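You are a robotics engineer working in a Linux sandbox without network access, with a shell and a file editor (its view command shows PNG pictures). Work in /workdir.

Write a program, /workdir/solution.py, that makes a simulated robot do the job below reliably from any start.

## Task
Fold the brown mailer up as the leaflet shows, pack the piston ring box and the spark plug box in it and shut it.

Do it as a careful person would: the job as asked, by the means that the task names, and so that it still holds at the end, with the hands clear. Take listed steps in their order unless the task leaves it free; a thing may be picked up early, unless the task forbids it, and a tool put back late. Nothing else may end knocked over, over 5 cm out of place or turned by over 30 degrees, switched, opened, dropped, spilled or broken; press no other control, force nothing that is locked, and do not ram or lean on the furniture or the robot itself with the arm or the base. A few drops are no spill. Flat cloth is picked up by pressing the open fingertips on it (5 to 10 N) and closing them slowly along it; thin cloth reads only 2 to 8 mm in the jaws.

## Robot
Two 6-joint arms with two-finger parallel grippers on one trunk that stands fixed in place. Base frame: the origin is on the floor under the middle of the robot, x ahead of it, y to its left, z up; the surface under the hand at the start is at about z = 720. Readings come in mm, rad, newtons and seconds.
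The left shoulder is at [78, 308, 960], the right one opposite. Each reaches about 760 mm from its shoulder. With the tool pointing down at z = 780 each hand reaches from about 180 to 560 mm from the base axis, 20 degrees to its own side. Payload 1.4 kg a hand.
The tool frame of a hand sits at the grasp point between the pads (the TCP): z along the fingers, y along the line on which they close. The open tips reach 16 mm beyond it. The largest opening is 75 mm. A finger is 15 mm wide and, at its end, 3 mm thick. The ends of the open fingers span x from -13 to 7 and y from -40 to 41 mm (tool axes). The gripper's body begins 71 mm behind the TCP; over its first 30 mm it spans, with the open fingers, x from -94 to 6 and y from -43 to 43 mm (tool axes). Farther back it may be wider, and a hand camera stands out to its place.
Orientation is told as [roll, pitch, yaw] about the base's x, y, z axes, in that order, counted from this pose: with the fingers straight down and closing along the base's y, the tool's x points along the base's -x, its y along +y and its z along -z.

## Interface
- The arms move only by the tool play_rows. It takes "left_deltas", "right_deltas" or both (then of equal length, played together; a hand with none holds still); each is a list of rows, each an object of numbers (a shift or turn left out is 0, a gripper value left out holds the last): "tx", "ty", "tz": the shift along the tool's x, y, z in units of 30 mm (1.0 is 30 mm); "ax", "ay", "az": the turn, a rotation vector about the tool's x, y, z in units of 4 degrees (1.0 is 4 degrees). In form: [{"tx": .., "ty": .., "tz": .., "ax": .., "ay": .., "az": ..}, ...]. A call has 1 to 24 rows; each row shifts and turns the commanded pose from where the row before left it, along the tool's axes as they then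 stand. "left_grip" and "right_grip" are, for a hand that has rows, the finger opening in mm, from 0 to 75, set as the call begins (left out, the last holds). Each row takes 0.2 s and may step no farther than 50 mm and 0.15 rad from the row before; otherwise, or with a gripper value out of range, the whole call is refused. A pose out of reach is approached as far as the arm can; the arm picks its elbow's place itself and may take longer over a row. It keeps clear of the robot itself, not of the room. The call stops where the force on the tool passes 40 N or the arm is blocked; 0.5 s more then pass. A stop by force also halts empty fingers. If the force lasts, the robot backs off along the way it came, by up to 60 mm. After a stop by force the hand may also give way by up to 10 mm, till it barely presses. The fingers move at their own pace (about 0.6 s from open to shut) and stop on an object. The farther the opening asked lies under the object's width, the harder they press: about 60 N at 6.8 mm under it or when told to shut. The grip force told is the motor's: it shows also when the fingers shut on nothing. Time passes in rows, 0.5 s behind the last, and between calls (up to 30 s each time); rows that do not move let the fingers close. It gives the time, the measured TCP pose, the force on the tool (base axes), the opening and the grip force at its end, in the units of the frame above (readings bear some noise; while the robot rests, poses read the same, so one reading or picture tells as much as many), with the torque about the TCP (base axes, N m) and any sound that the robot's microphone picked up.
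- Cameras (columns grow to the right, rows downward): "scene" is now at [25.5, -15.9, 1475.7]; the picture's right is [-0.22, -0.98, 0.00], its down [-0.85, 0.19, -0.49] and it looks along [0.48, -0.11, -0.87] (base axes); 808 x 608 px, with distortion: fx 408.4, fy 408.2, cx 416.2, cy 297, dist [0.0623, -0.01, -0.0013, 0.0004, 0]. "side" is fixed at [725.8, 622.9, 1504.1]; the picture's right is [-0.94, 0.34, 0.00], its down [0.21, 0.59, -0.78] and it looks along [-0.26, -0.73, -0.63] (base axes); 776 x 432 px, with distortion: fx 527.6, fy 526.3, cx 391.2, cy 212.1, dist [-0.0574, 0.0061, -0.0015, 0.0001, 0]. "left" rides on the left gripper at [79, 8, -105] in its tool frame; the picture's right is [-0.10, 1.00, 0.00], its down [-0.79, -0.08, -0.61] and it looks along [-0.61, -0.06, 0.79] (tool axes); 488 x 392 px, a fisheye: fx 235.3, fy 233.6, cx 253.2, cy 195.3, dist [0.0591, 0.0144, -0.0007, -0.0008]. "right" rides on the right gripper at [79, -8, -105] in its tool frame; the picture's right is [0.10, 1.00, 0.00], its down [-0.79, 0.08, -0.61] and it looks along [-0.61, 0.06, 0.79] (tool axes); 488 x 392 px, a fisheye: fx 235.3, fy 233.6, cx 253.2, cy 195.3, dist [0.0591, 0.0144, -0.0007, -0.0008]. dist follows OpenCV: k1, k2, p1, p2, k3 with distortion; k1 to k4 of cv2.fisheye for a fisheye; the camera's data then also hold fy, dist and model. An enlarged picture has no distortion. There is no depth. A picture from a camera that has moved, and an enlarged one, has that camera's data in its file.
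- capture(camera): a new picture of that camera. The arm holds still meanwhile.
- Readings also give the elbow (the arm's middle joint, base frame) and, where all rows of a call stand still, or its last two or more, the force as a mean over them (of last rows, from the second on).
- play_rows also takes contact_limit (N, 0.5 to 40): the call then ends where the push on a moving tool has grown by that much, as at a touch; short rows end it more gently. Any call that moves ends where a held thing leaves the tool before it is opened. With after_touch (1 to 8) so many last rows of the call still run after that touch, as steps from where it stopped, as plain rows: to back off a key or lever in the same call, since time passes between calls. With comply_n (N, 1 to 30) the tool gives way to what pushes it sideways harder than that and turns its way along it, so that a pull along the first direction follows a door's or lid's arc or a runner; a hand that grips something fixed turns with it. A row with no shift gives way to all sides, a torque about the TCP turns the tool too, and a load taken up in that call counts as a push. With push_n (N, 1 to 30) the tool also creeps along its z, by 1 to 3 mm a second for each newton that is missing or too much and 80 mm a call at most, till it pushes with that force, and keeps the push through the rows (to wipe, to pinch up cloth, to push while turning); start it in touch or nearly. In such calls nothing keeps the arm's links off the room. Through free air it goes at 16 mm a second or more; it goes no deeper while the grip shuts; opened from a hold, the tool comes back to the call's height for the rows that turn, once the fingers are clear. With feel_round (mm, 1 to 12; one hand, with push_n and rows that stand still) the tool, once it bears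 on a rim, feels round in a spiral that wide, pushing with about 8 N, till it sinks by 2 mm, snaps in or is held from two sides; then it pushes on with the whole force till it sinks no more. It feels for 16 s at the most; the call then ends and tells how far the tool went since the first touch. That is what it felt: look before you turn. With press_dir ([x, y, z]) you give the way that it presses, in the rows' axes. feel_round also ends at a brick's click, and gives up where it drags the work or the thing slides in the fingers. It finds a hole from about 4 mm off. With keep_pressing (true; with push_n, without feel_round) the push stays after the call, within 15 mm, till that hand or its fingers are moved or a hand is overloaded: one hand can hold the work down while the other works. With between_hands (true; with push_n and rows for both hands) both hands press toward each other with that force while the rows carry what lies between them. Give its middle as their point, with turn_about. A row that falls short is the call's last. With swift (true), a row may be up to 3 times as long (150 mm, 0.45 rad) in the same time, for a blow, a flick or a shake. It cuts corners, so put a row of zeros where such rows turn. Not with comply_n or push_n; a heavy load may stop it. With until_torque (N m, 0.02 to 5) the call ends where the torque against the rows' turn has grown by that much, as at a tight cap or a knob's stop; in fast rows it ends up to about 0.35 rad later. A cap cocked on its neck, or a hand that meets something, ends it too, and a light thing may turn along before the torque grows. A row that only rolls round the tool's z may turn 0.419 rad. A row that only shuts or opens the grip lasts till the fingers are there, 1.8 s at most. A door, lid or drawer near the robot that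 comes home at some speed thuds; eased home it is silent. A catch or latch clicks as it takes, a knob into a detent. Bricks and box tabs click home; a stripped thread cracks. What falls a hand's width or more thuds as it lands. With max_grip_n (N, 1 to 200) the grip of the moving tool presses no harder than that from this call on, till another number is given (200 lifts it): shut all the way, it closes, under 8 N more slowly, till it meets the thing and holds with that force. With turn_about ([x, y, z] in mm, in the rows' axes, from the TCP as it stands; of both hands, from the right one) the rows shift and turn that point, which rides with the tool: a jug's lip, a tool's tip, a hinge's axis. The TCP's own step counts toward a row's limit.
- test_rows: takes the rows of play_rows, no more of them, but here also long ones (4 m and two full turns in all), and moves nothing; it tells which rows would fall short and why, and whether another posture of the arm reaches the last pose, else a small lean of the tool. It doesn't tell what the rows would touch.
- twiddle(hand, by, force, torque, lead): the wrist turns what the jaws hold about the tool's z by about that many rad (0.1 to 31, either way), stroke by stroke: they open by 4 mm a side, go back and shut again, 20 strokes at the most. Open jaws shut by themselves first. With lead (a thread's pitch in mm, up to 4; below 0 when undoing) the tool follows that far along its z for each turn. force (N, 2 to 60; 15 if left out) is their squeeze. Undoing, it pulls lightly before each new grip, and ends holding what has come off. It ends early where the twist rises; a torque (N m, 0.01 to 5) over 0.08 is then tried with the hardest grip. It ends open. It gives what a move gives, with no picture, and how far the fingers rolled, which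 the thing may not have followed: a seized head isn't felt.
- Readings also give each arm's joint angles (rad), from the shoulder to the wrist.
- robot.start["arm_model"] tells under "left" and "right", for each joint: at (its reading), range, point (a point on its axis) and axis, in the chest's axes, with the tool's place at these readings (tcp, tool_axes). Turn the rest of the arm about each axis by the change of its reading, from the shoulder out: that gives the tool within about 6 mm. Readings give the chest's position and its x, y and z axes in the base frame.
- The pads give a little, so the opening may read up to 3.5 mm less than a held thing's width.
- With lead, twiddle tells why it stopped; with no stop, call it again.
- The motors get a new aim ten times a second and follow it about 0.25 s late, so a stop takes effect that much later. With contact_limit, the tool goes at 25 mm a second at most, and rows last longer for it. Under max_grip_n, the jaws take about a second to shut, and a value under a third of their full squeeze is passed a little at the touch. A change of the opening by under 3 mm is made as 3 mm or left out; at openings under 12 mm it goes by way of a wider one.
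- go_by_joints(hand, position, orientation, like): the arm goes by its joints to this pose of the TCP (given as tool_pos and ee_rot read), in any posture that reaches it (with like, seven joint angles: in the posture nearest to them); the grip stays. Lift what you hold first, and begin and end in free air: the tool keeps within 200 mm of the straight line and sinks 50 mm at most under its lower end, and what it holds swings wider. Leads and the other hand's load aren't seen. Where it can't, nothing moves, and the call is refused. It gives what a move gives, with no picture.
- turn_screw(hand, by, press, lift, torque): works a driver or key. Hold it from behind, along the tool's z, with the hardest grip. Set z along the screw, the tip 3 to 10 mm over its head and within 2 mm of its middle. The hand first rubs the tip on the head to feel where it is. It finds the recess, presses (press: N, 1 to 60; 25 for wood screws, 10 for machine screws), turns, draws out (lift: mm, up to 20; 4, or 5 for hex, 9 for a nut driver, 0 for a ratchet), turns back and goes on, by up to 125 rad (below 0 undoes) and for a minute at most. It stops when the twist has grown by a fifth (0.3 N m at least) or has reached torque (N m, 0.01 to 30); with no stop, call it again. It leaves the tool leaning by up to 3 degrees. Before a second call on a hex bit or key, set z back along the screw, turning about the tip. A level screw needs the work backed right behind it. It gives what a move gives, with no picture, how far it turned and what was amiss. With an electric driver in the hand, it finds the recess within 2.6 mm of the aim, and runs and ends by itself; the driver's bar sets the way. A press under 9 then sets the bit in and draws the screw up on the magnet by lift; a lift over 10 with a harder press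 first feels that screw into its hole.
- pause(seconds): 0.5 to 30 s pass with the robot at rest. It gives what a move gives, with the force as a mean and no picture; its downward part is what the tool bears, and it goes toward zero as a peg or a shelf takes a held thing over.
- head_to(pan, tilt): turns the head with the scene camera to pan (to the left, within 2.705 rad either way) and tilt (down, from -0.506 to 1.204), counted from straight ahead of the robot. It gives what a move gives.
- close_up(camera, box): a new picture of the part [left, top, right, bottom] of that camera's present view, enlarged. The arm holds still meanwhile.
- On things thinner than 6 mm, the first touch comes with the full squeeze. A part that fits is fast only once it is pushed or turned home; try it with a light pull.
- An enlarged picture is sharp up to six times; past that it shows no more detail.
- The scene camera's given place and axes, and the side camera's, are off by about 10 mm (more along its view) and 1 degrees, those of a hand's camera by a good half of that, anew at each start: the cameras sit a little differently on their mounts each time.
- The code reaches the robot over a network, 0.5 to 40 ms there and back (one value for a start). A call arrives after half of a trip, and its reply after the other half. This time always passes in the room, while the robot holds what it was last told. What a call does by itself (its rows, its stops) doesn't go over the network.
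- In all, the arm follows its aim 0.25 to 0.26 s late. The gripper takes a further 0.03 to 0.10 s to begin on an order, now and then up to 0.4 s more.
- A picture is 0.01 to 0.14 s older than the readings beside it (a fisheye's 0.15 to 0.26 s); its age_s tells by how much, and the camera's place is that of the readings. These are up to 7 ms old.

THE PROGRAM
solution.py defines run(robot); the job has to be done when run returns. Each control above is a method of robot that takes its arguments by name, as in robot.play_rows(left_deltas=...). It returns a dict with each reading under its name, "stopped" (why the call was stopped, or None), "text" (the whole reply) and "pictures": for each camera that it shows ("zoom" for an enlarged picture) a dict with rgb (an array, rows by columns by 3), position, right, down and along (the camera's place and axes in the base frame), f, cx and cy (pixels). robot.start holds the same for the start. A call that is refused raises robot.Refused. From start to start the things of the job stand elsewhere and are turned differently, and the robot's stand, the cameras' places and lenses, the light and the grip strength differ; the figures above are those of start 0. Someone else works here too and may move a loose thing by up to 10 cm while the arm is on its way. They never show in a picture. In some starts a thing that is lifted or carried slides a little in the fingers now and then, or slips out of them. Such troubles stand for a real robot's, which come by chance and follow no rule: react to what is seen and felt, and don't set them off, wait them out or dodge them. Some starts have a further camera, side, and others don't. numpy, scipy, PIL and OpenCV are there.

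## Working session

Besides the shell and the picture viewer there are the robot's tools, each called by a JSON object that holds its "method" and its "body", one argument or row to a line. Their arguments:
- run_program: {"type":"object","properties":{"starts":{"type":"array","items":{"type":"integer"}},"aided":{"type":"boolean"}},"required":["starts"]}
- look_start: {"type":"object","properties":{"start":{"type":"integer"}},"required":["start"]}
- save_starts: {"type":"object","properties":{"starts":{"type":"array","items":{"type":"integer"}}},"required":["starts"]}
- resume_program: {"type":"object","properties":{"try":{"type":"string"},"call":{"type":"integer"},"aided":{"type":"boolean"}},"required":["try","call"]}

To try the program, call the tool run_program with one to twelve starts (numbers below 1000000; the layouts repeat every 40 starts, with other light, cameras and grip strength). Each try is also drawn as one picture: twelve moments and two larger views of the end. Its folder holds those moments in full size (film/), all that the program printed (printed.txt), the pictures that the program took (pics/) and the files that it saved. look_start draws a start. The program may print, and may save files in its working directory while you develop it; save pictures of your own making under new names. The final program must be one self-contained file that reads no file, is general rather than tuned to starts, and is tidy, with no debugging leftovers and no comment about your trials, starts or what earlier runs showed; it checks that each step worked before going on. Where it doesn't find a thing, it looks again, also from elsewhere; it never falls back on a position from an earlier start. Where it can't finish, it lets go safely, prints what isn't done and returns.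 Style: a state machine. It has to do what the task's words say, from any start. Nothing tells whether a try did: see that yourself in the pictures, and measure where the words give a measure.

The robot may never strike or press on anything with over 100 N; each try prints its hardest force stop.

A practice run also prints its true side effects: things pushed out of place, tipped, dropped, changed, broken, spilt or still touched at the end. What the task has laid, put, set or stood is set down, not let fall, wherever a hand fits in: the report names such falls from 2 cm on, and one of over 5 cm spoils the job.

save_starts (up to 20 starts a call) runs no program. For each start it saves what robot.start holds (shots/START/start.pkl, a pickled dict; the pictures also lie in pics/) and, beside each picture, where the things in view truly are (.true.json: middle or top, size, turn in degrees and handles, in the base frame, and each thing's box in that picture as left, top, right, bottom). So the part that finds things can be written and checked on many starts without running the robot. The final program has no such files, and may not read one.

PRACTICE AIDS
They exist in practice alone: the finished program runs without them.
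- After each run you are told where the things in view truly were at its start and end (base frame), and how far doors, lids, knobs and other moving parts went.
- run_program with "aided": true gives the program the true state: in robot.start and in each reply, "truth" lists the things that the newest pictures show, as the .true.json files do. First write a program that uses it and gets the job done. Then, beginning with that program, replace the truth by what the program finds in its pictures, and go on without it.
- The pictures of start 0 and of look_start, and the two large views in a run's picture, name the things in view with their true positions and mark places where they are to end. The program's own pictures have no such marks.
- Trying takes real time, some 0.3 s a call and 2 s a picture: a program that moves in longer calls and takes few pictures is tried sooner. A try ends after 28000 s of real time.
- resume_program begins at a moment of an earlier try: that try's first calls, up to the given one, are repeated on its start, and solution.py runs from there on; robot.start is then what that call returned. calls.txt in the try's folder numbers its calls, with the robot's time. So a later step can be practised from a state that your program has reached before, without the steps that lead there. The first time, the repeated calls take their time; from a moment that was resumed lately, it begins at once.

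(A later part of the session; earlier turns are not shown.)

```bash
cd /workdir; sed -n 420,882p src/p5_job.py
```

```text
            self.touch_down(arm, spots[0], 6)
        self.slide(paths)
        return poses[-1]

    def slide_by_wall(self):
        poses = self.way_to_target()
        paths = {side: [pose.placed(hold_spot(side, self.mailer.angles)) for pose in poses] for side in self.arms}
        side = max(paths, key=lambda side: min(self.room_at(self.arms[side], spot, 36) for spot in paths[side][::5]))
        self.hold(side)
        self.move(self.arms[side], paths[side])
        self.unpin()
        return poses[-1]

    def in_place(self, within=36, turned=10):
        """Whether the mailer lies where the work is planned; once its lid is coming down it stays where it is."""
        return self.mailer.angles["lid"] > 40 or (np.linalg.norm(self.target.centre - self.mailer.centre) < within
                                                  and abs(wrapped(self.target.yaw - self.mailer.yaw)) < turned)

    def drag(self):
        for tries in range(10):
            begun = self.mailer.angles["back wall"] > 8
            if self.in_place(min(28, 12 + 2 * tries), min(7, 3 + tries / 2)) or begun and self.in_place(30 + tries / 2, 8 + tries / 5):
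                return self.stage
            pose = self.slide_flat() if self.mailer.angles["front wall"] < 70 else self.slide_by_wall()
            self.belief.expect(PLACE, (*pose.centre[:2], pose.yaw), (6, 6, 3))
            self.adopt()
            for arm in self.arms.values():
                self.rest(arm)
            self.find_mailer()
        raise Setback("the mailer does not get to its place")

    # -------------------------------------------------------------- strokes

    def pin(self, side, spot, gap, force=16):
        """Holds the mailer down with one hand."""
        arm = self.arms[side]
        self.unpin()
        self.make_way(self.other(arm))
        self.travel(arm, self.mailer.placed(spot.shifted(-25 * spot.axes[:, 2])), grip=gap)
        self.sight(arm)
        self.touch_down(arm, self.mailer.placed(spot), force)
        self.tell(arm, "pin")
        self.pinning = side

    def make_way(self, arm):
        side = SIDES[arm.name]
        spot = self.mailer.placed(Spot(vec(-side * 215, -20, 150), lean(0, 0, 270 - side * 20)))
        self.travel(arm, spot if self.room_at(arm, spot, arm.gap) > 0 else rest_spot(arm.name))

    def unpin(self):
        if self.pinning:
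            arm, self.pinning = self.arms[self.pinning], None
            if arm.goal.point[2] < BENCH + 15:
                self.move(arm, [arm.goal.shifted(0 * Z), arm.goal.shifted(15 * Z)])
            else:
                self.move(arm, [arm.goal.shifted(0 * Z)])
                self.set_grip(arm, 24)
                self.move(arm, [arm.goal.shifted(48 * Z if arm.goal.point[2] < BENCH + HEIGHT else -80 * arm.goal.axes[:, 2])])

    def catch_edge(self, arm, spot, out, push):
        """Lands the outer finger beside an edge of the flat card and presses its pad on that edge."""
        landing = spot.shifted(4.5 * out)
        self.travel(arm, self.mailer.placed(landing.shifted(30 * Z)), grip=FORK_GAP)
        self.sight(arm)
        self.work(arm, [landing.shifted(7 * Z)])
        self.settle(arm)
        self.work(arm, [replace(landing, force=-4 * Z)], pace=2.5)
        self.work(arm, [replace(spot, force=-down * Z - push * out) for down in (4, 3, 2, 1)], pace=2)

    def lift_ear(self, side, ear, y, push):
        """Friction carries the ear's edge up with the pad that presses on it."""
        axes, point, out, path = lean(outward(-side), 10, TO_FRONT), (side * (EAR_HINGE + EAR_LENGTH), y), side * X, []
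        tip = pad(axes, FORK_GAP, out)
        self.catch_edge(self.arms[side], Spot(vec(*point, 0), axes, tip=tip), out, push)
        for angle in steps(0, 42, 6):
            place, panel = on_panel(ear, {**self.mailer.angles, ear: angle}, *point)
            path.append(Spot(place - Z, axes, panel @ (0.8 * min(1, angle / 15) * Z - push * out), tip))
        self.work(self.arms[side], path, pace=5)
        self.work(self.arms[side], [path[-1].shifted(0 * Z), path[-1].shifted(18 * out)])
        self.expect({ear: 17})
        self.look()

    def drive(self, arm, path, angles, effort, gain, **options):
        """Follows path(angle, effort) and pushes the harder the more the hand lags; gives the effort that it took."""
        for piece in np.array_split(angles, max(1, len(angles) // 2 * (gain > 0))):
            for _ in range(4):
                self.work(arm, [path(angle, effort) for angle in piece], pace=14, **options)
                lag, piece, options = gain * arm.miss() @ unit(arm.goal.force), piece[-1:], {}
                effort = np.clip(effort + lag, effort / 1.5, 2.2)
                if lag < 0.22:
                    break
        return effort

    def push(self, side, hinge, stroke, aim, goal, effort):
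        """Pushes a panel on to `aim`, from where its hinge springs back to about `goal`."""
        def spot(angle, effort=0.0, off=0.0):
            return stroke.spot(side, hinge, {**self.mailer.angles, hinge: angle}, effort, off)

        arm, now = self.arms[side], self.mailer.angles[hinge]
        first = spot(now, off=10)
        self.travel(arm, self.mailer.placed(first.shifted(-35 * first.axes[:, 2])), grip=0)
        self.sight(arm)
        self.work(arm, [first])
        self.settle(arm, 2.5)
        effort = self.drive(arm, lambda angle, effort: spot(angle, effort * min(1, abs(angle - now) / 40)),
                            steps(now, aim, 6), effort, stroke.gain)
        self.tell(arm, "pushed")
        self.peek("pushed")
        if aim > goal + 20:
            self.call("pause", seconds=SETTING_TIME)
        last = spot(goal, off=10)
        self.work(arm, [spot(angle, 0.4 * effort * (angle == aim)) for angle in steps(aim, goal, 8)]
                  + [last, last.shifted(-35 * last.axes[:, 2])], pace=16)
        self.expect({hinge: (2 * goal + now) / 3}, 8 + abs(goal - now) / 4)
        self.look()

    def crease(self, side, hinge, stroke, enough):
        """Folds a panel far over, so that it stays about square."""
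        for effort in (1, 1.2):
            if self.mailer.angles[hinge] < enough:
                self.push(side, hinge, stroke, stroke.rows[-1][0], 88, effort)
        if self.mailer.angles[hinge] < enough - 12:
            raise Setback(f"the {hinge} springs back")

    # -------------------------------------------------------------- folding

    def ear_hold(self, wall, side, wall_angle, ear_angle, swivel):
        """The hand astride an ear, its fingers turned by `swivel` toward the wall's foot."""
        end = 1 if wall == "back wall" else -1
        ear = sided(side, wall.replace("wall", "ear"))
        place, axes = on_panel(ear, {wall: wall_angle, ear: ear_angle}, side * (EAR_HINGE + 26), end * 79)
        swivelled = axes @ about(Z, end * side * swivel)
        return Spot(place, np.c_[-swivelled[:, 1], side * swivelled[:, 2], -side * swivelled[:, 0]])

    def raise_wall(self, wall, side):
        """An ear, lifted a little, is the handle by which a flat wall is bent up."""
        def hold(angle):
            return self.ear_hold(wall, side, angle, 33, np.interp(angle, [10, 45, 88], [0, 21, 38]))

        arm, end = self.arms[side], 1 if wall == "back wall" else -1
        ear = sided(side, wall.replace("wall", "ear"))
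        self.pin(-side, standing(vec(0, 5 * end, CARD), lean(90 - 60 * side, 28, outward(-side))), 0, 20)
        for push in (3.6, 4.4, 3.0):
            if self.mailer.angles[ear] < 10:
                self.lift_ear(side, ear, end * 75, push)
        if self.mailer.angles[ear] < 10:
            raise Setback(f"the {ear} does not come up")
        now = max(0, self.mailer.angles[wall])
        gap, axes = 30, self.ear_hold(wall, side, 0, 30, 0).axes
        under = [Spot(vec(side * x, end * 79, z), axes, tip=pad(axes, gap, -Z)) for x, z in ((150, 22), (136, 4.5), (112, 4.5))]
        under = [spot.turned(PANELS[wall].pivot, about(end * X, now)) for spot in under]
        self.travel(arm, self.mailer.placed(under[0]), grip=gap)
        self.sight(arm)
        self.work(arm, under[1:2])
        self.settle(arm)
        self.work(arm, under[2:] + [hold(now)], pace=6)
        self.set_grip(arm, 3.5)
        self.belief.loosen([hinge_index(wall)], 15)
        self.work(arm, [hold(angle) for angle in steps(now, 90, 6)], pace=8)
        self.call("pause", seconds=5)
        self.work(arm, [hold(angle) for angle in steps(90, 46, 8)], pace=8)
        self.set_grip(arm, 20)
        self.work(arm, [hold(46).shifted(-45 * hold(46).axes[:, 2])])
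        self.expect({wall: 36, ear: 20})
        self.look()
        if self.mailer.angles[wall] < RAISED[wall]:
            raise Setback(f"the {wall} has not come up")

    def pin_flap(self, side):
        if self.pinning != side or self.arms[side].gap < 60:
            x = next((x for x in (190, 170, 135) if self.depth(self.mailer.to_base(side * x * X)) > 12), 115)
            self.pin(side, standing(vec(side * x, 0, CARD), lean(outward(-side), 28, outward(side))), 66, 18)

    def back_wall(self):
        if self.mailer.angles["back wall"] < RAISED["back wall"]:
            self.raise_wall("back wall", LEFT if self.mailer.centre[1] > -70 else RIGHT)
        self.pin_flap(RIGHT)
        self.expect({sided(side, "back ear"): -5 for side in (LEFT, RIGHT)})
        self.crease(LEFT, "back wall", BACK_WALL, 85)
        self.push(LEFT, "back wall", LID_BACK, 62, 70, 0)
        return "front_wall"

    def front_wall(self):
        if self.mailer.angles["front wall"] < RAISED["front wall"]:
            self.raise_wall("front wall", LEFT)
        self.pin_flap(RIGHT)
        if self.mailer.angles["front wall"] < 77 and self.mailer.angles["left front ear"] > 8:
            self.push(LEFT, "left front ear", FLAT_EAR, -6, 0, 1)
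        self.crease(LEFT, "front wall", FRONT_WALL, 77)
        return "left_ears"

    def ears(self, side):
        self.pin_flap(-side)
        self.crease(side, sided(side, "front ear"), FRONT_EAR, 78)
        self.crease(side, sided(side, "back ear"), BACK_EAR, 78)

    def left_ears(self):
        self.ears(LEFT)
        return "right_ears"

    def right_ears(self):
        self.ears(RIGHT)
        return "right_side"

    def square_up(self, side):
        """Short of upright, the back wall's ears stand too high for the side walls to close over them."""
        for aim in (90, 92, 94):
            if self.mailer.angles["back wall"] < 87:
                self.push(side, "back wall", BACK_WALL, aim, 88, 0)

    def pinch(self, side, spot, down):
        """Shuts a hand on the card at a spot, and presses the mailer on the bench with it."""
        arm = self.arms[side]
        self.sight(arm)
        self.work(arm, [spot])
        self.settle(arm, 1.5)
        if np.linalg.norm(arm.miss()) > 8:
            raise Setback(f"the {arm.name} hand is held up")
        self.set_grip(arm, 0, squeeze=40)
        if arm.gap < 1:
            raise Setback(f"the {arm.name} hand has shut on nothing")
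        self.pinning = side
        self.move(arm, [replace(arm.spot(), force=-down * Z)])
        self.tell(arm, "hold")

    def hold(self, side):
        """One hand takes the mailer by its front wall, however that leans, and sets the wall upright."""
        arm, foot = self.arms[side], vec(0, -HALF_DEPTH, CARD / 2)
        self.unpin()
        self.make_way(self.other(arm))
        slant = about(X, HELD_FRONT - self.mailer.angles["front wall"])
        leaning = hold_spot(side, self.mailer.angles).turned(foot, slant)
        self.travel(arm, self.mailer.placed(leaning.shifted(55 * slant[:, 2])), grip=36)
        self.pinch(side, leaning, 12)
        self.move(arm, [arm.goal.turned(self.mailer.to_base(foot), self.mailer.axes @ slant.T @ self.mailer.axes.T)], pace=5)
        self.expect({"front wall": HELD_FRONT}, 4)
        self.look()

    def tip_up(self, level, angles):
        """The holding hand turns the mailer about the edge of its own side."""
        edge, axis = self.mailer.to_base(self.pinning * HALF_WIDTH * X), self.mailer.axes @ Y * self.pinning
        self.move(self.arms[self.pinning], [level.shifted(0 * Z).turned(edge, about(axis, angle)) for angle in angles])

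    def get_under(self, side, tilt):
        """The holding hand tips the mailer up till the other gets under a side flap; says whether the flap lies on it."""
        arm, holder, flap = self.arms[side], self.arms[-side], sided(side, "inner wall")
        under, level = shovel_spot(side, 20).shifted(0 * Z), holder.goal
        self.travel(arm, self.mailer.placed(under.shifted(34 * side * X + 20 * Z)), grip=0)
        self.sight(arm)
        self.work(arm, [under.shifted(34 * side * X)])
        self.tip_up(level, steps(0, tilt, 3))
        self.work(arm, [under])
        self.tip_up(level, steps(tilt, 0, 4)[1:])
        self.move(holder, [level])
        self.expect(side_angles(side, 13, 7, 6), 5)
        self.look()
        return on_panel(flap, self.mailer.angles, side * FLAP_END, 0)[0][2] > 20

    def raise_side(self, side):
        arm, first = self.arms[side], max(20, self.mailer.angles[sided(side, "outer wall")] - 15)
        if first > 20:
            self.travel(arm, self.mailer.placed(shovel_spot(side, first).shifted(25 * side * X)), grip=0)
            self.sight(arm)
        elif not any(self.get_under(side, tilt) for tilt in (13, 18, 23)):
            raise Setback(f"the {arm.name} flap does not come up")
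        self.expect(side_angles(side, 55, 10, 10), 18)
        self.work(arm, [shovel_spot(side, angle) for angle in steps(first, 92, 6)], pace=12)
        self.tell(arm, "raised")
        self.call("pause", seconds=SETTING_TIME)

    def roll_side(self, side):
        """The open hand rolls the inner wall over the ears."""
        arm = self.arms[side]
        self.work(arm, [roll_spot(side, angle) for angle in steps(0, 90, 8)], grip=ROLL_GAP)
        self.settle(arm, 2)
        self.expect(side_angles(side, 85, 75, 75), 12)

    def straddle(self, side):
        """It goes down astride of the rolled wall and gathers it in between the fingers."""
        arm = self.arms[side]
        self.work(arm, [astride_spot(side, 65, 52, 3), astride_spot(side, 63, 34, 3)], pace=6)
        self.tell(arm, "astride")
        self.set_grip(arm, 42)
        self.work(arm, [astride_spot(side, 70, 32)])
        self.set_grip(arm, 31)
        self.work(arm, [astride_spot(side, 73, 30), astride_spot(side, 76, 12)], pace=6)
        self.settle(arm, 2)
        self.peek("low")

    def seat_tab(self, side):
        """A squeeze slides the tab over the floor to its slot; a light grip then draws it down till it clicks."""
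        arm, clicks = self.arms[side], self.clicks
        for grip, down in ((3, 10), (7, 16), (12, 20), (3, 14), (18, 22)):
            self.set_grip(arm, 0, squeeze=58)
            self.work(arm, [astride_spot(side, 81, 13)], pace=5)
            self.set_grip(arm, 0, squeeze=grip)
            self.work(arm, [astride_spot(side, 81, 11, down)], pace=4)
            self.tell(arm, "pressed")
            self.work(arm, [astride_spot(side, 81, 10)])
            if self.clicks > clicks:
                break
            self.set_grip(arm, 24)
            self.work(arm, [astride_spot(side, 77, 13)])
            self.settle(arm, 2)
        else:
            raise Setback("the tab does not click")
        self.set_grip(arm, 28)
        self.work(arm, [astride_spot(side, 82, 34), astride_spot(side, 82, 80)])
        self.expect(side_angles(side, 90, 81, 98), 1)

    def fold_side(self, side):
        self.hold(-side)
        self.square_up(side)
        if self.mailer.angles[sided(side, "inner wall")] < 45:
            self.raise_side(side)
            self.roll_side(side)
        else:
            self.travel(self.arms[side], self.mailer.placed(astride_spot(side, 72, 90)), grip=ROLL_GAP)
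            self.sight(self.arms[side])
            self.work(self.arms[side], [astride_spot(side, 72, 52)])
        self.straddle(side)
        self.seat_tab(side)
        self.unpin()
        for arm in self.arms.values():
            self.make_way(arm)
        self.look()

    def right_side(self):
        self.fold_side(RIGHT)
        return "left_side"

    def left_side(self):
        self.fold_side(LEFT)
        return "pack"

    # -------------------------------------------------------------- packing

    def slid_in_hand(self, parcel, expected):
        """How much farther toward the lid a held box is than expected, beyond the room that it has between the walls."""
        arm, room = parcel.held[0], HALF_DEPTH - 7 - parcel.size[0] / 2
        carried = replace(parcel, centre=self.mailer.to_base(expected) - arm.miss(), yaw=self.mailer.yaw + 90)
        before, view = arm.spot().point, self.sight(arm, carried.balls())
        carried.centre += arm.spot().point - before
        view.balls = self.hiding(arm)
        found, score = fit_parcel(view, view.camera(self.belief.state), carried, 16, 10)
        slid = (found.centre - carried.centre) @ self.mailer.axes[:, 1] * (score > GOOD_PARCEL)
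        self.note("in hand", round(score, 2), (found.centre - carried.centre) @ self.mailer.axes, found.yaw - carried.yaw)
        return np.clip(slid - np.clip(slid, -room, room), -8, 8)

    def put_in(self, parcel):
        """Carries a held box in over a side wall and sets it down toward the back, clear of the tuck flap's way."""
        arm, berth, over = parcel.held[0], vec(parcel.berth, 0.5, CARD + parcel.size[2] / 2), vec(0, -8, 76)
        spot = self.grasp_spot(replace(parcel, centre=berth), TO_FRONT, PACKING_TILT)
        above = spot.shifted(over)
        self.move(arm, [arm.goal.shifted(90 * Z)], pace=20)
        self.travel(arm, self.mailer.placed(above.shifted(vec(-SIDES[arm.name] * 215 - parcel.berth, 0, 15))))
        self.work(arm, [above], pace=25)
        self.settle(arm, 2.5)
        spot = spot.shifted(-self.slid_in_hand(parcel, berth + over) * Y)
        self.work(arm, [spot.shifted(66 * Z)])
        self.settle(arm, 1.5)
        self.work(arm, [spot.shifted(6 * Z)], pace=8)
        self.tell(arm, "inside")
        if arm.miss()[2] < -25:
            raise Setback(f"the {parcel.name} has caught on a wall")
        self.work(arm, [spot.shifted(vec(0, 3.5, 4))])
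        self.settle(arm, 1.5)
        self.set_down(parcel, self.mailer.placed(spot.shifted(3.5 * Y)), parcel.size[1] + 11)
        parcel.packed = True
        self.work(arm, [spot.shifted(30 * Z), above])
        self.peek("packed")

    def pack(self):
        for arm in self.arms.values():
            self.rest(arm)
        self.look()
        self.look_at_parcels()
        parcel = next((parcel for parcel in self.parcels if not parcel.packed), None)
        if parcel is None:
            return "tuck_flap"
        grasps = self.grasps(parcel, [PACKING_TILT])
        if not grasps:
            raise Setback(f"the {parcel.name} cannot be taken where it lies")
        self.take_parcel(parcel, *grasps[0])
        self.put_in(parcel)
        return "pack"

    # -------------------------------------------------------------- shutting

    def hold_lid(self, side):
        self.make_way(self.arms[-side])
        self.travel(self.arms[side], self.mailer.placed(lid_hold_spot(side, 138, 135, 50)), grip=40)
        self.pinch(side, lid_hold_spot(side), 14)

    def tuck_flap(self):
        self.hold_lid(RIGHT)
        self.crease(LEFT, "tuck flap", TUCK_FLAP, 66)
        return "first_wing"

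    def first_wing(self):
        if not self.pinning:
            self.hold_lid(RIGHT)
        self.crease(LEFT, "left lid wing", LID_WING, 86)
        return "second_wing"

    def second_wing(self):
        self.hold(LEFT)
        self.crease(RIGHT, "right lid wing", LAST_WING, 78)
        self.unpin()
        for arm in self.arms.values():
            self.make_way(arm)
        self.look()
        return "shut"

    def tuck_in(self, side):
        """The open hand takes the fold between lid and tuck flap, and swings it on till the flap is behind the front wall."""
        arm, lid, tuck = self.arms[side], self.mailer.angles["lid"], self.mailer.angles["tuck flap"]
        first = fold_spot(side, lid, tuck, 54)
        self.travel(arm, self.mailer.placed(first.shifted(25 * Z)), grip=54)
        self.sight(arm)
        self.work(arm, [first.shifted(6 * Z)])
        self.settle(arm, 1.5)
        self.work(arm, [fold_spot(side, lid, angle, 54, 3 * min(1, (angle - tuck) / 15)) for angle in steps(tuck, 105, 6)], pace=6)
        for least, tuck, gap, closing in ((10, 117, 43, 0.7), (25, 127, 33, 2)):
            self.work(arm, [fold_spot(side, max(lid, least), tuck, gap, 2.5, closing)], pace=6, grip=gap, squeeze=12)
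        self.peek("vee")
        effort = self.drive(arm, lambda angle, effort: fold_spot(side, angle, 127, 33, 1.5, 2.5 * effort),
                            steps(max(lid, 25), 72, 5), 1, 0.07)
        self.peek("72")
        for tilt, gap in ((29, 40), (15, 49), (0, 60)):
            effort = self.drive(arm, lambda angle, effort: lid_spot(side, angle, tilt, gap, 3.5 * effort), [70], effort, 0.07, grip=gap)
        self.work(arm, [lid_spot(side, angle, 0, 60, 4 * effort) for angle in steps(70, 90, 5)], pace=5)

    def shut(self):
        lid, tuck = self.mailer.angles["lid"], self.mailer.angles["tuck flap"]
        spots = [lambda side: fold_spot(side, lid, tuck, 54).shifted(25 * Z), lambda side: fold_spot(side, 72, 127, 33)]
        side = max(self.arms, key=lambda side: min(self.arms[side].margin(self.mailer.placed(spot(side))) for spot in spots))
        arm = self.arms[side]
        if lid < 74:
            self.tuck_in(side)
        else:
            self.travel(arm, self.mailer.placed(lid_spot(side, lid, 0, 60, 0).shifted(25 * Z)), grip=60)
            self.sight(arm)
            self.work(arm, [lid_spot(side, angle, 0, 60, 4) for angle in steps(lid, 90, 5)], pace=5)
        self.work(arm, [lid_spot(side, 90, 0, 60, 14)])
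        self.call("pause", seconds=SETTING_TIME)
        self.work(arm, [lid_spot(side, 90, 0, 60, 0), lid_spot(side, 90, 0, 60, 0).shifted(50 * Z)], pace=8)
        self.expect({"lid": 88, "tuck flap": 90}, 3)
        self.travel(arm, self.mailer.placed(Spot(vec(side * 150, 0, 130), lean(outward(-side), 40, outward(side)))), grip=75)
        self.look()
        self.expect({"lid": 86}, 10)
        self.sight(arm)
        self.note("shut", {k: round(self.mailer.angles[k], 1) for k in ("front wall", "back wall", "lid", "tuck flap")})
        if self.mailer.angles["back wall"] + self.mailer.angles["lid"] < 173:
            raise Setback("the lid does not stay shut")
        for arm in self.arms.values():
            self.rest(arm)
        self.peek("end")
        return "done"


def run(robot):
    Job(robot).run()
```

```bash
cd /workdir; cat src/p1_arm.py
```

```text
"""Folds the brown mailer, packs the two small boxes in it and shuts it.

Lengths are in mm and forces in N. The mailer's own frame has its origin under the middle of its
floor, X to its right, Y toward its lid and Z up; hinge angles are in degrees, 0 when flat.
"""
import re
import time
from collections import Counter
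from dataclasses import dataclass, field, replace
from itertools import islice, product, takewhile

import cv2
import numpy as np
from scipy.spatial.transform import Rotation

# ------------------------------------------------------------------ geometry

X, Y, Z = np.eye(3)
BENCH = 720.0


def vec(*values):
    return np.array(values, float)


def unit(vector):
    return vector / (np.linalg.norm(vector, axis=-1, keepdims=True) + 1e-12)


def turn(vector):
    """The rotation matrix of a rotation vector."""
    return cv2.Rodrigues(np.asarray(vector, float))[0]


def turn_vector(axes):
    return Rotation.from_matrix(axes).as_rotvec()


def about(axis, degrees):
    return turn(axis * np.radians(degrees))


def heading(degrees):
    return vec(np.cos(np.radians(degrees)), np.sin(np.radians(degrees)), 0)


def bearing(vector):
    return np.degrees(np.arctan2(vector[1], vector[0]))


def wrapped(degrees, period=360):
    return (degrees + period / 2) % period - period / 2


def steps(first, last, step):
    return np.linspace(first, last, int(np.ceil(abs(last - first) / step)) + 1)


def lean(toward, tilt, camera):
    """Tool axes: fingers down, the camera on the bearing `camera`, then the tips tilted to `toward`."""
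    return about(heading(toward - 90), tilt) @ about(Z, camera) @ np.diag([1.0, -1, -1])


# ------------------------------------------------------------------ arms

SIDES = {"left": 1, "right": -1}
LOW = vec(-2.583, -1.536, 0.26, -1.536, 0.035, -2.059)
HIGH = vec(3.019, 2.059, 3.054, 1.536, 3.107, 2.059)
UPPER_ARM, FOREARM, FOREARM_KINK = 264.0, np.hypot(245, 60), np.arctan2(60, 245)
FLANGE_TO_TCP = vec(166.3, 0, -44)
FLANGE_TO_TOOL = np.array([[0, 0, 1.0], [0, 1, 0], [-1, 0, 0]])
POINTING_DOWN = np.diag([-1.0, 1, -1])
GAINS = vec(80, 80, 80, 10, 10, 10)                          # N m / rad
FLEX = np.radians([0.11, 0.06, 0.11, 0.4, 0.5, 0.5])         # rad / N m, behind the encoders
SAG = np.radians([0, 0.11, 0.33, 0.55, 0.5, 0.5])            # the same under the arm's own weight
BACKLASH = np.radians([0.2, 0.22, 0.23, 0.22, 0.12, 0.6])
PLAY = BACKLASH + np.radians([0.2, 0.6, 0.35, 0.35, 0.3, 0.25])   # backlash and friction together
TIP = vec(0, 0, 15.5)


def arm_base(name):
    return vec(60, 300 * SIDES[name], 960)


def links(name, q):
    """The TCP, the tool's axes, and a point and the axis of each joint."""
    mirror = -SIDES[name]
    base = arm_base(name)
    swivel = turn(Z * mirror * q[0])
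    shoulder = base + swivel @ vec(20, 0, 0)
    elbow = shoulder + swivel @ turn(Y * q[1]) @ vec(0, 0, UPPER_ARM)
    fore = swivel @ turn(Y * (q[1] + q[2] - np.pi / 2))
    knuckle = elbow + fore @ vec(245, 0, 60)
    pitched = fore @ turn(Y * q[3])
    wrist = knuckle + pitched @ vec(74, 0, 0)
    yawed = pitched @ turn(Z * -mirror * (q[4] - np.pi / 2))
    flange = yawed @ turn(X * mirror * q[5])
    across = swivel[:, 1]
    return (wrist + flange @ FLANGE_TO_TCP, flange @ FLANGE_TO_TOOL,
            np.array([base, shoulder, elbow, knuckle, wrist, wrist]),
            np.array([Z * mirror, across, across, across, -mirror * pitched[:, 2], mirror * yawed[:, 0]]))


def solve(name, tcp, axes):
    """The joint angles for a tool pose, and how far inside the arm's limits they are (rad)."""
    mirror = -SIDES[name]
    flange = axes @ FLANGE_TO_TOOL.T
    wrist = tcp - flange @ FLANGE_TO_TCP - arm_base(name)
    azimuth = np.arctan2(wrist[1], wrist[0])
    swivel = turn(Z * azimuth)
    along = swivel.T @ flange[:, 0]
    sideways, pitch = np.arcsin(np.clip(along[1], -1, 1)), np.arctan2(-along[2], along[0])
    pitched = swivel @ turn(Y * pitch)
    knuckle = swivel.T @ (wrist - 74 * pitched[:, 0]) - vec(20, 0, 0)
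    span = np.hypot(knuckle[0], knuckle[2])
    bend = np.arccos(np.clip((span ** 2 - UPPER_ARM ** 2 - FOREARM ** 2) / (2 * UPPER_ARM * FOREARM), -1, 1))
    shoulder = (np.arctan2(knuckle[0], knuckle[2])
                - np.arctan2(FOREARM * np.sin(bend), UPPER_ARM + FOREARM * np.cos(bend)))
    elbow = bend + FOREARM_KINK
    roll = (pitched @ turn(Z * sideways)).T @ flange
    q = vec(mirror * azimuth, shoulder, elbow, pitch - (shoulder + elbow - np.pi / 2),
            np.pi / 2 - mirror * sideways, mirror * np.arctan2(roll[2, 1], roll[1, 1]))
    return q, min((q - LOW).min(), (HIGH - q).min(), (UPPER_ARM + FOREARM - 4 - span) / 150)


def tool_pose(reply, name):
    axes = Rotation.from_euler("xyz", reply[name + "_ee_rot"]).as_matrix() @ POINTING_DOWN
    return np.array(reply[name + "_tool_pos"], float), axes


@dataclass
class Spot:
    """Where the point `tip` of a tool is to be, how the tool is turned, and the force it exerts there."""
    point: np.ndarray
    axes: np.ndarray
    force: np.ndarray = field(default_factory=lambda: np.zeros(3))
    tip: np.ndarray = field(default_factory=lambda: TIP)

    @property
    def tcp(self):
        return self.point - self.axes @ self.tip

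    def shifted(self, by):
        return replace(self, point=self.point + by, force=np.zeros(3))

    def turned(self, pivot, rotation):
        return replace(self, point=pivot + rotation @ (self.point - pivot), axes=rotation @ self.axes)


class Setback(Exception):
    """A step did not go as planned; it can be tried again."""


class Arm:
    """Turns true poses of the fingers into commands for soft joints with friction and wrong zeros."""

    def __init__(self, name, reply):
        self.name = name
        self.offset = np.zeros(6)
        self.read(reply)
        self.sent = self.reading
        self.start_over()

    def read(self, reply):
        self.reading = tool_pose(reply, self.name)
        self.motors = solve(self.name, *self.reading)[0]
        self.gap = reply[self.name + "_finger_gap"]

    def start_over(self):
        """Drops what was planned, to go on from where the arm stands."""
        self.lead, self.slack, self.load = np.zeros((3, 6))
        self.wanted = self.joints()
        self.goal = self.spot()

    def bending(self, q, load):
        """What the true joint angles have beyond the motors' readings."""
        tcp, axes, points, directions = links(self.name, q)
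        middles = np.vstack([(points[1:4] + points[2:5]) / 2, points[4], tcp + axes @ vec(-38, 0, -110)])
        weights = 9.81e-3 * vec(1.3, 1.0, 0.45, 0.4, 0.75)
        levers = np.cross(directions[:, None], middles[None] - points[:, None])[..., 2]
        gravity = -(np.triu(levers, -1) * weights).sum(1)
        return self.offset + SAG * gravity - FLEX * load - self.slack

    def joints(self):
        return self.motors + self.bending(self.motors, self.load)

    def spot(self, tip=TIP):
        tcp, axes = links(self.name, self.joints())[:2]
        return Spot(tcp + axes @ tip, axes, tip=tip)

    def joints_for(self, spot):
        return solve(self.name, spot.tcp, spot.axes)[0]

    def margin(self, spot):
        """How far inside their limits the motors are at a spot."""
        q, margin = solve(self.name, spot.tcp, spot.axes)
        q = q - self.offset
        return min(margin, (q - LOW).min(), (HIGH - q).min())

    def command(self):
        q = self.wanted - self.bending(self.wanted, self.load) + self.lead - self.slack + self.load / GAINS
        return links(self.name, np.clip(q, LOW + 0.02, HIGH - 0.02))[:2]

    def step_to(self, spot):
        q, margin = solve(self.name, spot.tcp, spot.axes)
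        if margin < -0.1 or spot.point[2] < BENCH - 12:
            raise Setback(f"the {self.name} hand cannot reach {spot.point.round()}")
        points, directions = links(self.name, q)[2:]
        self.lead = np.clip(self.lead + 8 * (q - self.wanted), -PLAY, PLAY)
        self.slack = self.lead * BACKLASH / PLAY
        self.load = np.cross(directions, (spot.point - points) / 1000) @ spot.force
        self.wanted, self.goal = q, spot
        return self.command()

    def follow(self, spots, pace):
        """Commands for straight lines through the spots, `pace` mm a row."""
        commands = []
        for spot in spots:
            old = self.goal
            start = old.tcp + old.axes @ spot.tip
            twist = turn_vector(old.axes.T @ spot.axes)
            rows = int(np.ceil(max(1, np.linalg.norm(spot.point - start) / pace, np.linalg.norm(twist) / 0.12,
                                   np.linalg.norm(spot.force - old.force) / (1 + pace / 5))))
            for share in np.arange(1, rows + 1) / rows:
                commands.append(self.step_to(Spot(
                    start + (spot.point - start) * share, old.axes @ turn(twist * share),
                    old.force + (spot.force - old.force) * share, spot.tip)))
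        return commands

    def swing(self, path):
        """Commands for a path of joint angles through free air."""
        poses = [links(self.name, q)[:2] for q in path]
        return [self.step_to(Spot(tcp + axes @ TIP, axes)) for tcp, axes in poses]

    def miss(self):
        return self.goal.point - self.spot(self.goal.tip).point

    def nudge(self):
        """A command that makes up for what the joints still lack of the last spot."""
        lack = self.wanted - self.joints()
        way = np.sign(lack)
        lead = way * np.maximum(0.8 * PLAY, way * (self.lead + lack - self.slack) + BACKLASH)
        self.lead = np.where(abs(lack) > np.radians(0.12), np.clip(lead, -4 * PLAY, 4 * PLAY), self.lead)
        return [self.command()]

    def cut_up(self, commands):
        """The commands, with more between them wherever a row would be too long."""
        poses = [self.sent]
        for tcp, axes in commands:
            (start, old), twist = poses[-1], turn_vector(poses[-1][1].T @ axes)
            pieces = int(max(np.linalg.norm(tcp - start) / 48, np.linalg.norm(twist) / 0.145)) + 1
            poses += [(start + (tcp - start) * share, old @ turn(twist * share)) for share in np.arange(1, pieces + 1) / pieces]
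        return poses[1:]

    def rows(self, commands):
        """The rows of play_rows for the commands."""
        moves = [np.r_[(tcp - start) @ old / 30, np.degrees(turn_vector(old.T @ axes)) / 4]
                 for (start, old), (tcp, axes) in zip([self.sent, *commands], commands)]
        return [dict(zip(("tx", "ty", "tz", "ax", "ay", "az"), move.tolist())) for move in moves]


def arm_balls(name, q, gap):
    """Balls (x, y, z, radius) that fill the hand and the forearm, the fingers' first."""
    tcp, axes, points, directions = links(name, q)
    hand = [(x, side * (gap / 2 + max(0, (10 - z) * 0.16)), z, radius) for side in (1, -1) for x, z, radius in
            ((0, 10, 5), (-3, -2, 8), (-14, -14, 9), (-2, -18, 8), (-8, -36, 14), (-32, -36, 14),
             (-8, -58, 16), (-40, -58, 16), (-76, -60, 16))]
    hand += [(x, y, -82, 19) for x in (-10, -44, -78) for y in (-28, 0, 28)]
    hand += [(-44, 0, z, 31) for z in (-110, -135, -160, -185)]
    hand += [(x, SIDES[name] * x / 10, -120, 8) for x in (5, 25, 45, 62)] + [(80, 8 * SIDES[name], -118, 18)]
    hand = np.array(hand, float)
    hand[:, :3] = hand[:, :3] @ axes.T + tcp
    forearm = [(*(points[3] + (points[2] - points[3]) * share + 15 * Z), 42) for share in np.linspace(0.15, 1, 7)]
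    motor = directions[4] * SIDES[name]
    wrist = [(*(points[4] + 72 * motor), 31), (*(points[4] + 68 * motor + 0.28 * (points[3] - points[4])), 31),
             (*(points[4] + 10 * motor), 32), (*(0.8 * points[3] + 0.2 * points[4] + 7 * motor), 46)]
    return np.vstack([hand, wrist, forearm])


def finger_ridges():
    """Points along the four edges of the shut fingers."""
    heights = np.arange(15.5, -54, -1.5)
    back = np.interp(-heights, [-15.5, 30, 53], [-6, -45, -92])
    half = np.interp(-heights, [-15.5, 12, 53], [2.3, 7, 24])
    return np.vstack([np.c_[x, side * half, heights] for x in (back, np.full_like(back, 6)) for side in (1, -1)])


FINGER_RIDGES = finger_ridges()


def standing(point, axes):
    """A hand whose fingertips stand on a level surface at a point."""
    return Spot(point, axes, tip=TIP - np.clip(8 * axes[2], -1, 1) * (6, 2.3, 0))


def gap_to_trunk(balls):
    outside = np.maximum(abs(balls[:, :3] - vec(20, 0, 840)) - vec(108, 400, 22), 0)
    return (np.linalg.norm(outside, axis=1) - balls[:, 3]).min() - 40


def gap_between(balls, others):
    distances = np.linalg.norm(balls[:, None, :3] - others[None, :, :3], axis=2)
    return (distances - balls[:, None, 3] - others[None, :, 3]).min()
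```

```bash
cd /workdir; ls -d */ | head -30; ls runs 2>/dev/null | tail -5; cat dev/tr.sh; cat dev/lg.sh; cat dev/wrap.py
```

```text
dev/
pics/
runs/
shots/
src/
src_081/
src_ctx11/
src_ctx12/
src_ctx13_start/
src_ctx14_start/
src_ctx15_start/
start0/
view/
081_start22
081_start29
081_start4
081_start5
081_start8
#!/bin/bash
# tr.sh RUN A B : trace lines between calls A and B
grep -v "pin [lr] \|STOP" /workdir/runs/$1/trace.txt | sed 's/ [0-9:]* t=.*//' | cut -c1-${4:-170} | awk -v a=$2 -v b=$3 '{match($0,/\[[0-9]+\]/); k=substr($0,RSTART+1,RLENGTH-2)+0; if($0~/^Setback|^Not|^The/)k=p; p=k} k>=a&&k<=b'
#!/bin/bash
awk -v a=$2 -v b=$3 '{k=substr($1,2)+0} k>=a&&k<=b' /workdir/runs/$1/log.txt | sed 's/| lead.*//; s/ff \[0. 0. 0.\] //; s/  */ /g' | cut -c1-170
import sys,os,pickle,glob,time,types,json
sys.path.insert(0,'/workdir/dev')
import lab as OLD
np.set_printoptions(precision=1,suppress=True,linewidth=200)
LONG={v:k for k,v in OLD.SHORT.items()}
class Tap:
    "counts calls, keeps truth, saves pictures with their context"
    def __init__(s,robot,n=0): s.r=robot; s.Refused=robot.Refused; s.start=robot.start; s.n=n; s.fresh={}; s.job=None; s.last=robot.start
    def __getattr__(s,name):
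        def f(**kw):
            s.n+=1; r=getattr(s.r,name)(**kw)
            for l in r['text'].split('\n'):
                if any(w in l for w in('sound','heard','out of reach','click','thud')): print(f'   [{s.n}] TEXT',l[:200])
            if r.get('stopped'): print(f'   [{s.n}] STOP',r['stopped'])
            if 'left_tool_pos' in r: s.last=r
            if name=='play_rows' and s.job:
              for a in [a for a in s.job.arms.values() if a.name+'_deltas' in kw]:
                a.read(r); A=s.job.mailer.axes if s.job.mailer else np.eye(3); o=s.job.mailer.centre if s.job.mailer else 0
                with open('log.txt','a') as fh: print(f"[{s.n}] {a.name[0]} n{len(kw[a.name+'_deltas'])} goal",(a.goal.point-o)@A,'ff',a.goal.force@A,'miss',a.miss()@A,'rot',np.degrees(turn_vector(a.goal.axes@a.spot().axes.T))@A,'F',np.array(r[a.name+'_ft_force'])@A,'g',a.gap,r[a.name+'_grip_force'],'| lead',np.degrees(a.lead),'lack',np.degrees(a.wanted-a.joints()),file=fh)
            if r.get('pictures') and name in('capture','close_up'):
                s.fresh={t['name']:t for t in r.get('truth',[])}
                for k,c in r['pictures'].items():
                    j=s.job; c=dict(c); c['rgb']=cv2.imencode('.png',c['rgb'])[1]
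                    with open('data.pkl','ab') as fh: pickle.dump(dict(n=s.n,name=name,kw=kw,pic=c,truth=s.fresh,state=j.state,job=freeze(j)),fh)
            return r
        return f
class P(pickle.Pickler):
    def persistent_id(s,o):
        if isinstance(o,Tap): return 'tap'
        if isinstance(o,type) and globals().get(o.__name__) is o and o.__module__==Tap.__module__: return 'C'+o.__name__
def freeze(o):
    import io,copyreg
    def enc(x,memo):
        if id(x) in memo: return memo[id(x)]
        if isinstance(x,Tap): return None
        if type(x).__module__==Tap.__module__:
            d=memo[id(x)]={'__class':type(x).__name__}; d.update({k:enc(v,memo) for k,v in vars(x).items()}); return d
        if type(x) is dict: return {k:(np.zeros(v.shape[:2]+(0,),np.uint8) if k=='rgb' else enc(v,memo)) for k,v in x.items()}
        if type(x) in(list,tuple): return type(x)(enc(v,memo) for v in x)
        return x
    return pickle.dumps(enc(o,{}))
def thaw(b):
    def dec(x,memo):
        if id(x) in memo: return memo[id(x)]
        if type(x) is dict and '__class' in x:
            o=memo[id(x)]=object.__new__(globals()[x['__class']]); o.__dict__.update({k:dec(v,memo) for k,v in x.items() if k!='__class'}); return o
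        if type(x) is dict: return {k:dec(v,memo) for k,v in x.items()}
        if type(x) in(list,tuple): return type(x)(dec(v,memo) for v in x)
        return x
    return dec(pickle.loads(b),{})
def angles_text(A): return ' '.join(f"{OLD.SHORT[k]}={v:.0f}" for k,v in A.items() if abs(v)>1.5)
def overlay(view,state,k=1.0):
    im=cv2.resize((255*(view.given.picture['rgb'][...,::-1]/255.)**.7).astype(np.uint8),None,fx=k,fy=k,interpolation=cv2.INTER_CUBIC)
    e=view.edges(state); a=view.agreement(e)
    for u,f,g,dk in zip(e.pixels,e.free,a,e.dark): cv2.circle(im,tuple(((u+.5)*k*8-4).astype(int)),10 if dk else 6,((0,255,0) if f else (255,255,0)) if g>.5 else ((0,0,255) if f else (255,0,255)),-1,cv2.LINE_AA,3)
    return im
def truth_text(s,compare=False):
    T=s.robot.fresh; m=T.get('brown mailer'); A={k:T['brown mailer '+k]['now'] for k in NAMES[1:] if 'brown mailer '+k in T}; B=s.mailer.angles
    t=f"box {m['centre'][0]:.0f},{m['centre'][1]:.0f},{m['centre'][2]-721:.0f} {m['yaw']:.0f} t{m['tilt']} | " if m else ''
    if not T: return f"est {s.mailer.centre[0]:.0f},{s.mailer.centre[1]:.0f} {s.mailer.yaw:.0f} | "+angles_text(B)
    for k in ('piston ring box','spark plug box'):
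        if m and k in T and np.linalg.norm(np.subtract(T[k]['centre'],m['centre']))<160: t+=f"{k[:5]} {(np.subtract(T[k]['centre'],(*m['centre'][:2],720))@about(Z,m['yaw']))} {wrapped(T[k]['yaw']-m['yaw']-90,180):.0f} | "
    if A.get('left inner wall',0)>90 and A.get('right inner wall',0)>90: A={k:v for k,v in A.items() if k.split()[-1] in('lid','wing','flap') or k in('front wall','back wall')}
    return t+' '.join(f"{OLD.SHORT[k]}={v:.0f}"+(f"[{B[k]:.0f}]" if compare and abs(B[k]-v)>(1.5 if k in('back wall','front wall') else 5) else '') for k,v in A.items() if abs(v)>2.5 or compare and abs(B[k]-v)>5)
def explain(s,view,needed=GOOD_SHARE,orig=Watcher.explain,fit=Belief.fit):
    got=[]; Belief.fit=lambda b,v:got.append(fit(b,v)) or got[0]; a=view.arm
    def tip(st): tcp,ax=links(a.name,view.joints+arm_error(st,a.name))[:2]; return mailer_of(st).from_base(tcp+ax@TIP)
    old=s.belief.state.copy()
    if a: old[SLACK[a.name]]=np.degrees(a.offset)-old[ZEROS[a.name]]
    ok=orig(s,view,needed); Belief.fit=fit; st,_,share=got[0]
    cv2.imwrite(f"v{s.robot.n:03d}_{s.state}_{a.name if a else 'scene'}.jpg",overlay(view,st,1.5 if a else 1))
    if a:
        t=f"[{s.robot.n}] sight {a.name[0]} {share:.2f} corr {tip(st)-tip(old)}"
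        if not ok or abs(tip(st)-tip(old)).max()>7: print(t)
        else: print(t,file=open('log.txt','a'))
    else: print(f"[{s.robot.n}] LOOK {share:.2f}",truth_text(s,True) if s.mailer else '')
    return ok
Watcher.explain=explain
def peek(s,tag='',side=False):
    if OPTS['mode']!='aid': return
    if side and not hasattr(s,'sidecam'): s.sidecam={k:v for k,v in s.call('capture',camera='side')['pictures']['side'].items() if k!='rgb'}
    if side:
        u=OLD.project(s.sidecam,s.mailer.to_base(vec(0,0,50)))[0]; h=60; im=s.call('close_up',camera='side',box=[int(u[0]-h*1.33),int(u[1]-h),int(u[0]+h*1.33),int(u[1]+h)])['pictures']['zoom']['rgb']
    else: im=s.head_view(s.mailer.to_base(vec(0,10,40)),150).given.picture['rgb']
    cv2.imwrite(f"v{s.robot.n:03d}_{tag}_peek.jpg",im[...,::-1]); print(f'[{s.robot.n}] peek {tag}',truth_text(s))
Job.peek=peek
def tell(s,arm,tag=''):
    m=s.mailer; print(f'   [{s.robot.n}] {tag} {arm.name[0]} goal',m.from_base(arm.goal.point),'miss',arm.miss()@m.axes,'F',np.array(s.robot.last[arm.name+'_ft_force'])@m.axes,'gap',arm.gap,s.robot.last.get(arm.name+'_grip_force'))
Job.tell=tell
exec(open('/workdir/dev/exp.py').read())
def patch(job):
    for p,b in zip(job.parcels,(-19,34)): p.berth=b
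    job.clicks=getattr(job,'clicks',0); job.stage=getattr(job,'stage',job.state if job.state in STAGES else STAGES[0])
    for a in job.arms.values():
        if not hasattr(a,'slack'): a.slack=BACKLASH*np.clip(a.lead/PLAY,-1,1)
def run(robot):
    import builtins
    def quiet(*a,file=None):
        t=' '.join(map(str,a))
        if file: return builtins.print(t,file=file)
        with open('trace.txt','a') as f: builtins.print(t,file=f)
        if OPTS.get('quiet') is None or t.startswith(('Setback','Not done','The ')): builtins.print(f'[{tap.n}] '*t.startswith('Setback')+t)
    globals().update(print=quiet,PATIENCE=int(OPTS.get('patience',0)))
    if OPTS['src']:
        src=glob.glob(f"/workdir/runs/{OPTS['src']}*")[0]; job=thaw(pickle.load(open(src+'/state.pkl','rb'))[OPTS['call']]); tap=job.robot=Tap(robot,OPTS['call']); patch(job)
        if OPTS['state']: job.state=OPTS['state']
        if 'target' in OPTS: x,y,a=eval(OPTS['target']); job.target=Mailer(vec(x,y,720),a)
    else:
        tap=Tap(robot); job=Job(tap)
    tap.job=job; hist={}; step=type(job).step
    def logged(s):
        hist[tap.n]=freeze(s); pickle.dump(hist,open('state.pkl','wb'))
        stamp=f"{time.strftime('%H:%M:%S')} t={tap.last['clock']:.0f} cpu={time.process_time():.0f}"
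        if s.state==OPTS.get('stop'): print(f'== [{tap.n}] stop before',s.state,stamp); raise SystemExit
        if s.state=='park' and tap.n<40: print('edge',bearing(s.edge[0]).round(1),round(s.edge[1]),'target',s.target.centre,[(p.centre.round(),round(p.yaw)) for p in s.parcels])
        print(f'== [{tap.n}]',s.state,stamp); return step(s)
    type(job).step=logged
    try: job.run()
    except SystemExit: pass
    builtins.print('END',tap.n,job.state,time.strftime('%H:%M:%S'),f'cpu={time.process_time():.0f}')
Job.note=lambda s,*a:print(f'   [{s.robot.n}]',*a)
if OPTS.get('blind'):
    def wide(s,orig=Watcher.wide_views):
        for v in islice(orig(s),1,None):
            T=s.robot.fresh; cv2.imwrite(f"v{s.robot.n:03d}_lookout.jpg",v.given.picture['rgb'][...,::-1])
            for p in s.parcels:
                f,sc=search_parcel(v,v.camera(s.belief.state),p); print('lookout',v.arm.name,p.name,round(sc,2),None if f.centre is None else f.centre,T.get(p.name,{}).get('centre'))
            yield v
    Watcher.wide_views=wide
```

```bash
cd /workdir; grep -h "STOP" runs/081_start*/trace.txt | cut -c1-210 | sed 's/\[[0-9]*\]//' | sed 's/[0-9.]\+/N/g' | sort | uniq -c | sort -rn | head; echo; grep -n "STOP" runs/081_start5/trace.txt | cut -c1-250; n=$(grep "STOP" runs/081_start5/trace.txt | head -1 | sed 's/.*\[\([0-9]*\)\] STOP.*/\1/'); dev/lg.sh 081_start5 $((n-8)) $((n+10))
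```

```text
     24     STOP stopped in row N (left hand): the held thing left the tool; the commanded pose is now the measured one
      6     STOP stopped in row N (right hand): the held thing left the tool; the commanded pose is now the measured one
      4     STOP stopped in row N (right hand): the force on the tool passed its limit at N N (the readings are from after the stop); the commanded pose is now the measured one

25:   [121] STOP stopped in row 8 (left hand): the held thing left the tool; the commanded pose is now the measured one
[113] l n2 goal [-136. 79. 4.5] miss [-0.2 -1.5 0.7] rot [-0.1 -0.2 0.1] F [-1.1 2.2 0.1] g 30.0 0.0 
[114] l n1 goal [-136. 79. 4.5] miss [-0.8 -1.1 1.7] rot [-0.3 -0. -0.1] F [-1. 2.7 -0.7] g 30.0 0.1 
[115] l n1 goal [-136. 79. 4.5] miss [-0.6 2. -0.5] rot [-0.3 -0.1 0.3] F [-1.4 3.7 -1.3] g 30.0 0.0 
[116] l n1 goal [-136. 79. 4.5] miss [-0.5 -1.8 -2.4] rot [-0.8 -0. 0.5] F [ 1.1 -2.2 0.4] g 30.0 0.2 
[117] l n5 goal [-104.2 79. 15.6] miss [ 0.5 -0.3 3. ] rot [ 0.3 0.6 -0.1] F [-0.2 1.9 -0.6] g 30.0 0.2 
[118] l n2 goal [-104.2 79. 15.6] miss [ 1.2 -1. 2.5] rot [ 0.3 0.1 -0.3] F [-1.2 1.5 -1.6] g 4.1 0.8 
[119] l n16 goal [-104.2 36.3 29.9] miss [ 1.4 -4.1 3.2] rot [ 0.6 0.3 -2. ] F [ 1.6 4.8 -0.9] g 6.0 13.8 
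[121] l n8 goal [-104.2 60.1 31.7] miss [1.8 0.5 1.7] rot [-3. -1.6 0.6] F [ 0.2 -0.1 -1.2] g 3.5 0.6 
[122] r n6 goal [-0.3 4.4 2.8] ff [ 0. 0. -20.] miss [-0.2 0.6 0.7] rot [ 0. 0. -0.2] F [-1.2 0.8 17. ] g 0.0 39.6 
[123] l n1 goal [-104.2 60.1 31.7] miss [ 1.4 -0.3 1.6] rot [-0.2 -0.3 -0.3] F [ 0.7 -3.1 0.3] g 3.4 0.3 
[124] l n2 goal [-104.2 60.1 31.7] miss [ 0.9 -0.2 0.8] rot [ 0.1 -0.1 -0.2] F [ 0.4 -1.7 0.2] g 20.4 0.0 
[125] l n4 goal [-139.3 55.1 59.4] miss [0.3 0.5 1.3] rot [ 0.2 -0.1 -0.2] F [ 0.2 -1.1 0.2] g 20.4 0.1 
[127] r n8 goal [-0.5 3.9 17.8] miss [-6.9 7. 8.8] rot [ 1.7 1.7 -0.2] F [-0.1 -0.2 -0.6] g 0.0 39.4 
[128] l n11 goal [-215. -20. 150.] miss [ 1.7 -0.7 1.2] rot [ 0.3 0. -0. ] F [-0.7 -1.2 -2. ] g 20.4 0.1 
[129] r n11 goal [201.7 0. 24.9] miss [-5.8 6.2 1.5] rot [ 1.3 1.3 -0.1] F [0.4 0. 0.4] g 65.5 0.0 
[130] sight r 0.65 corr [-0.5 -6.4 -1.7]
[131] r n2 goal [190. 0. 9.8] miss [-5.8 10.1 2.3] rot [ 2.2 1.1 -0.3] F [ 1.5 -1.5 0.9] g 65.5 0.0 
```

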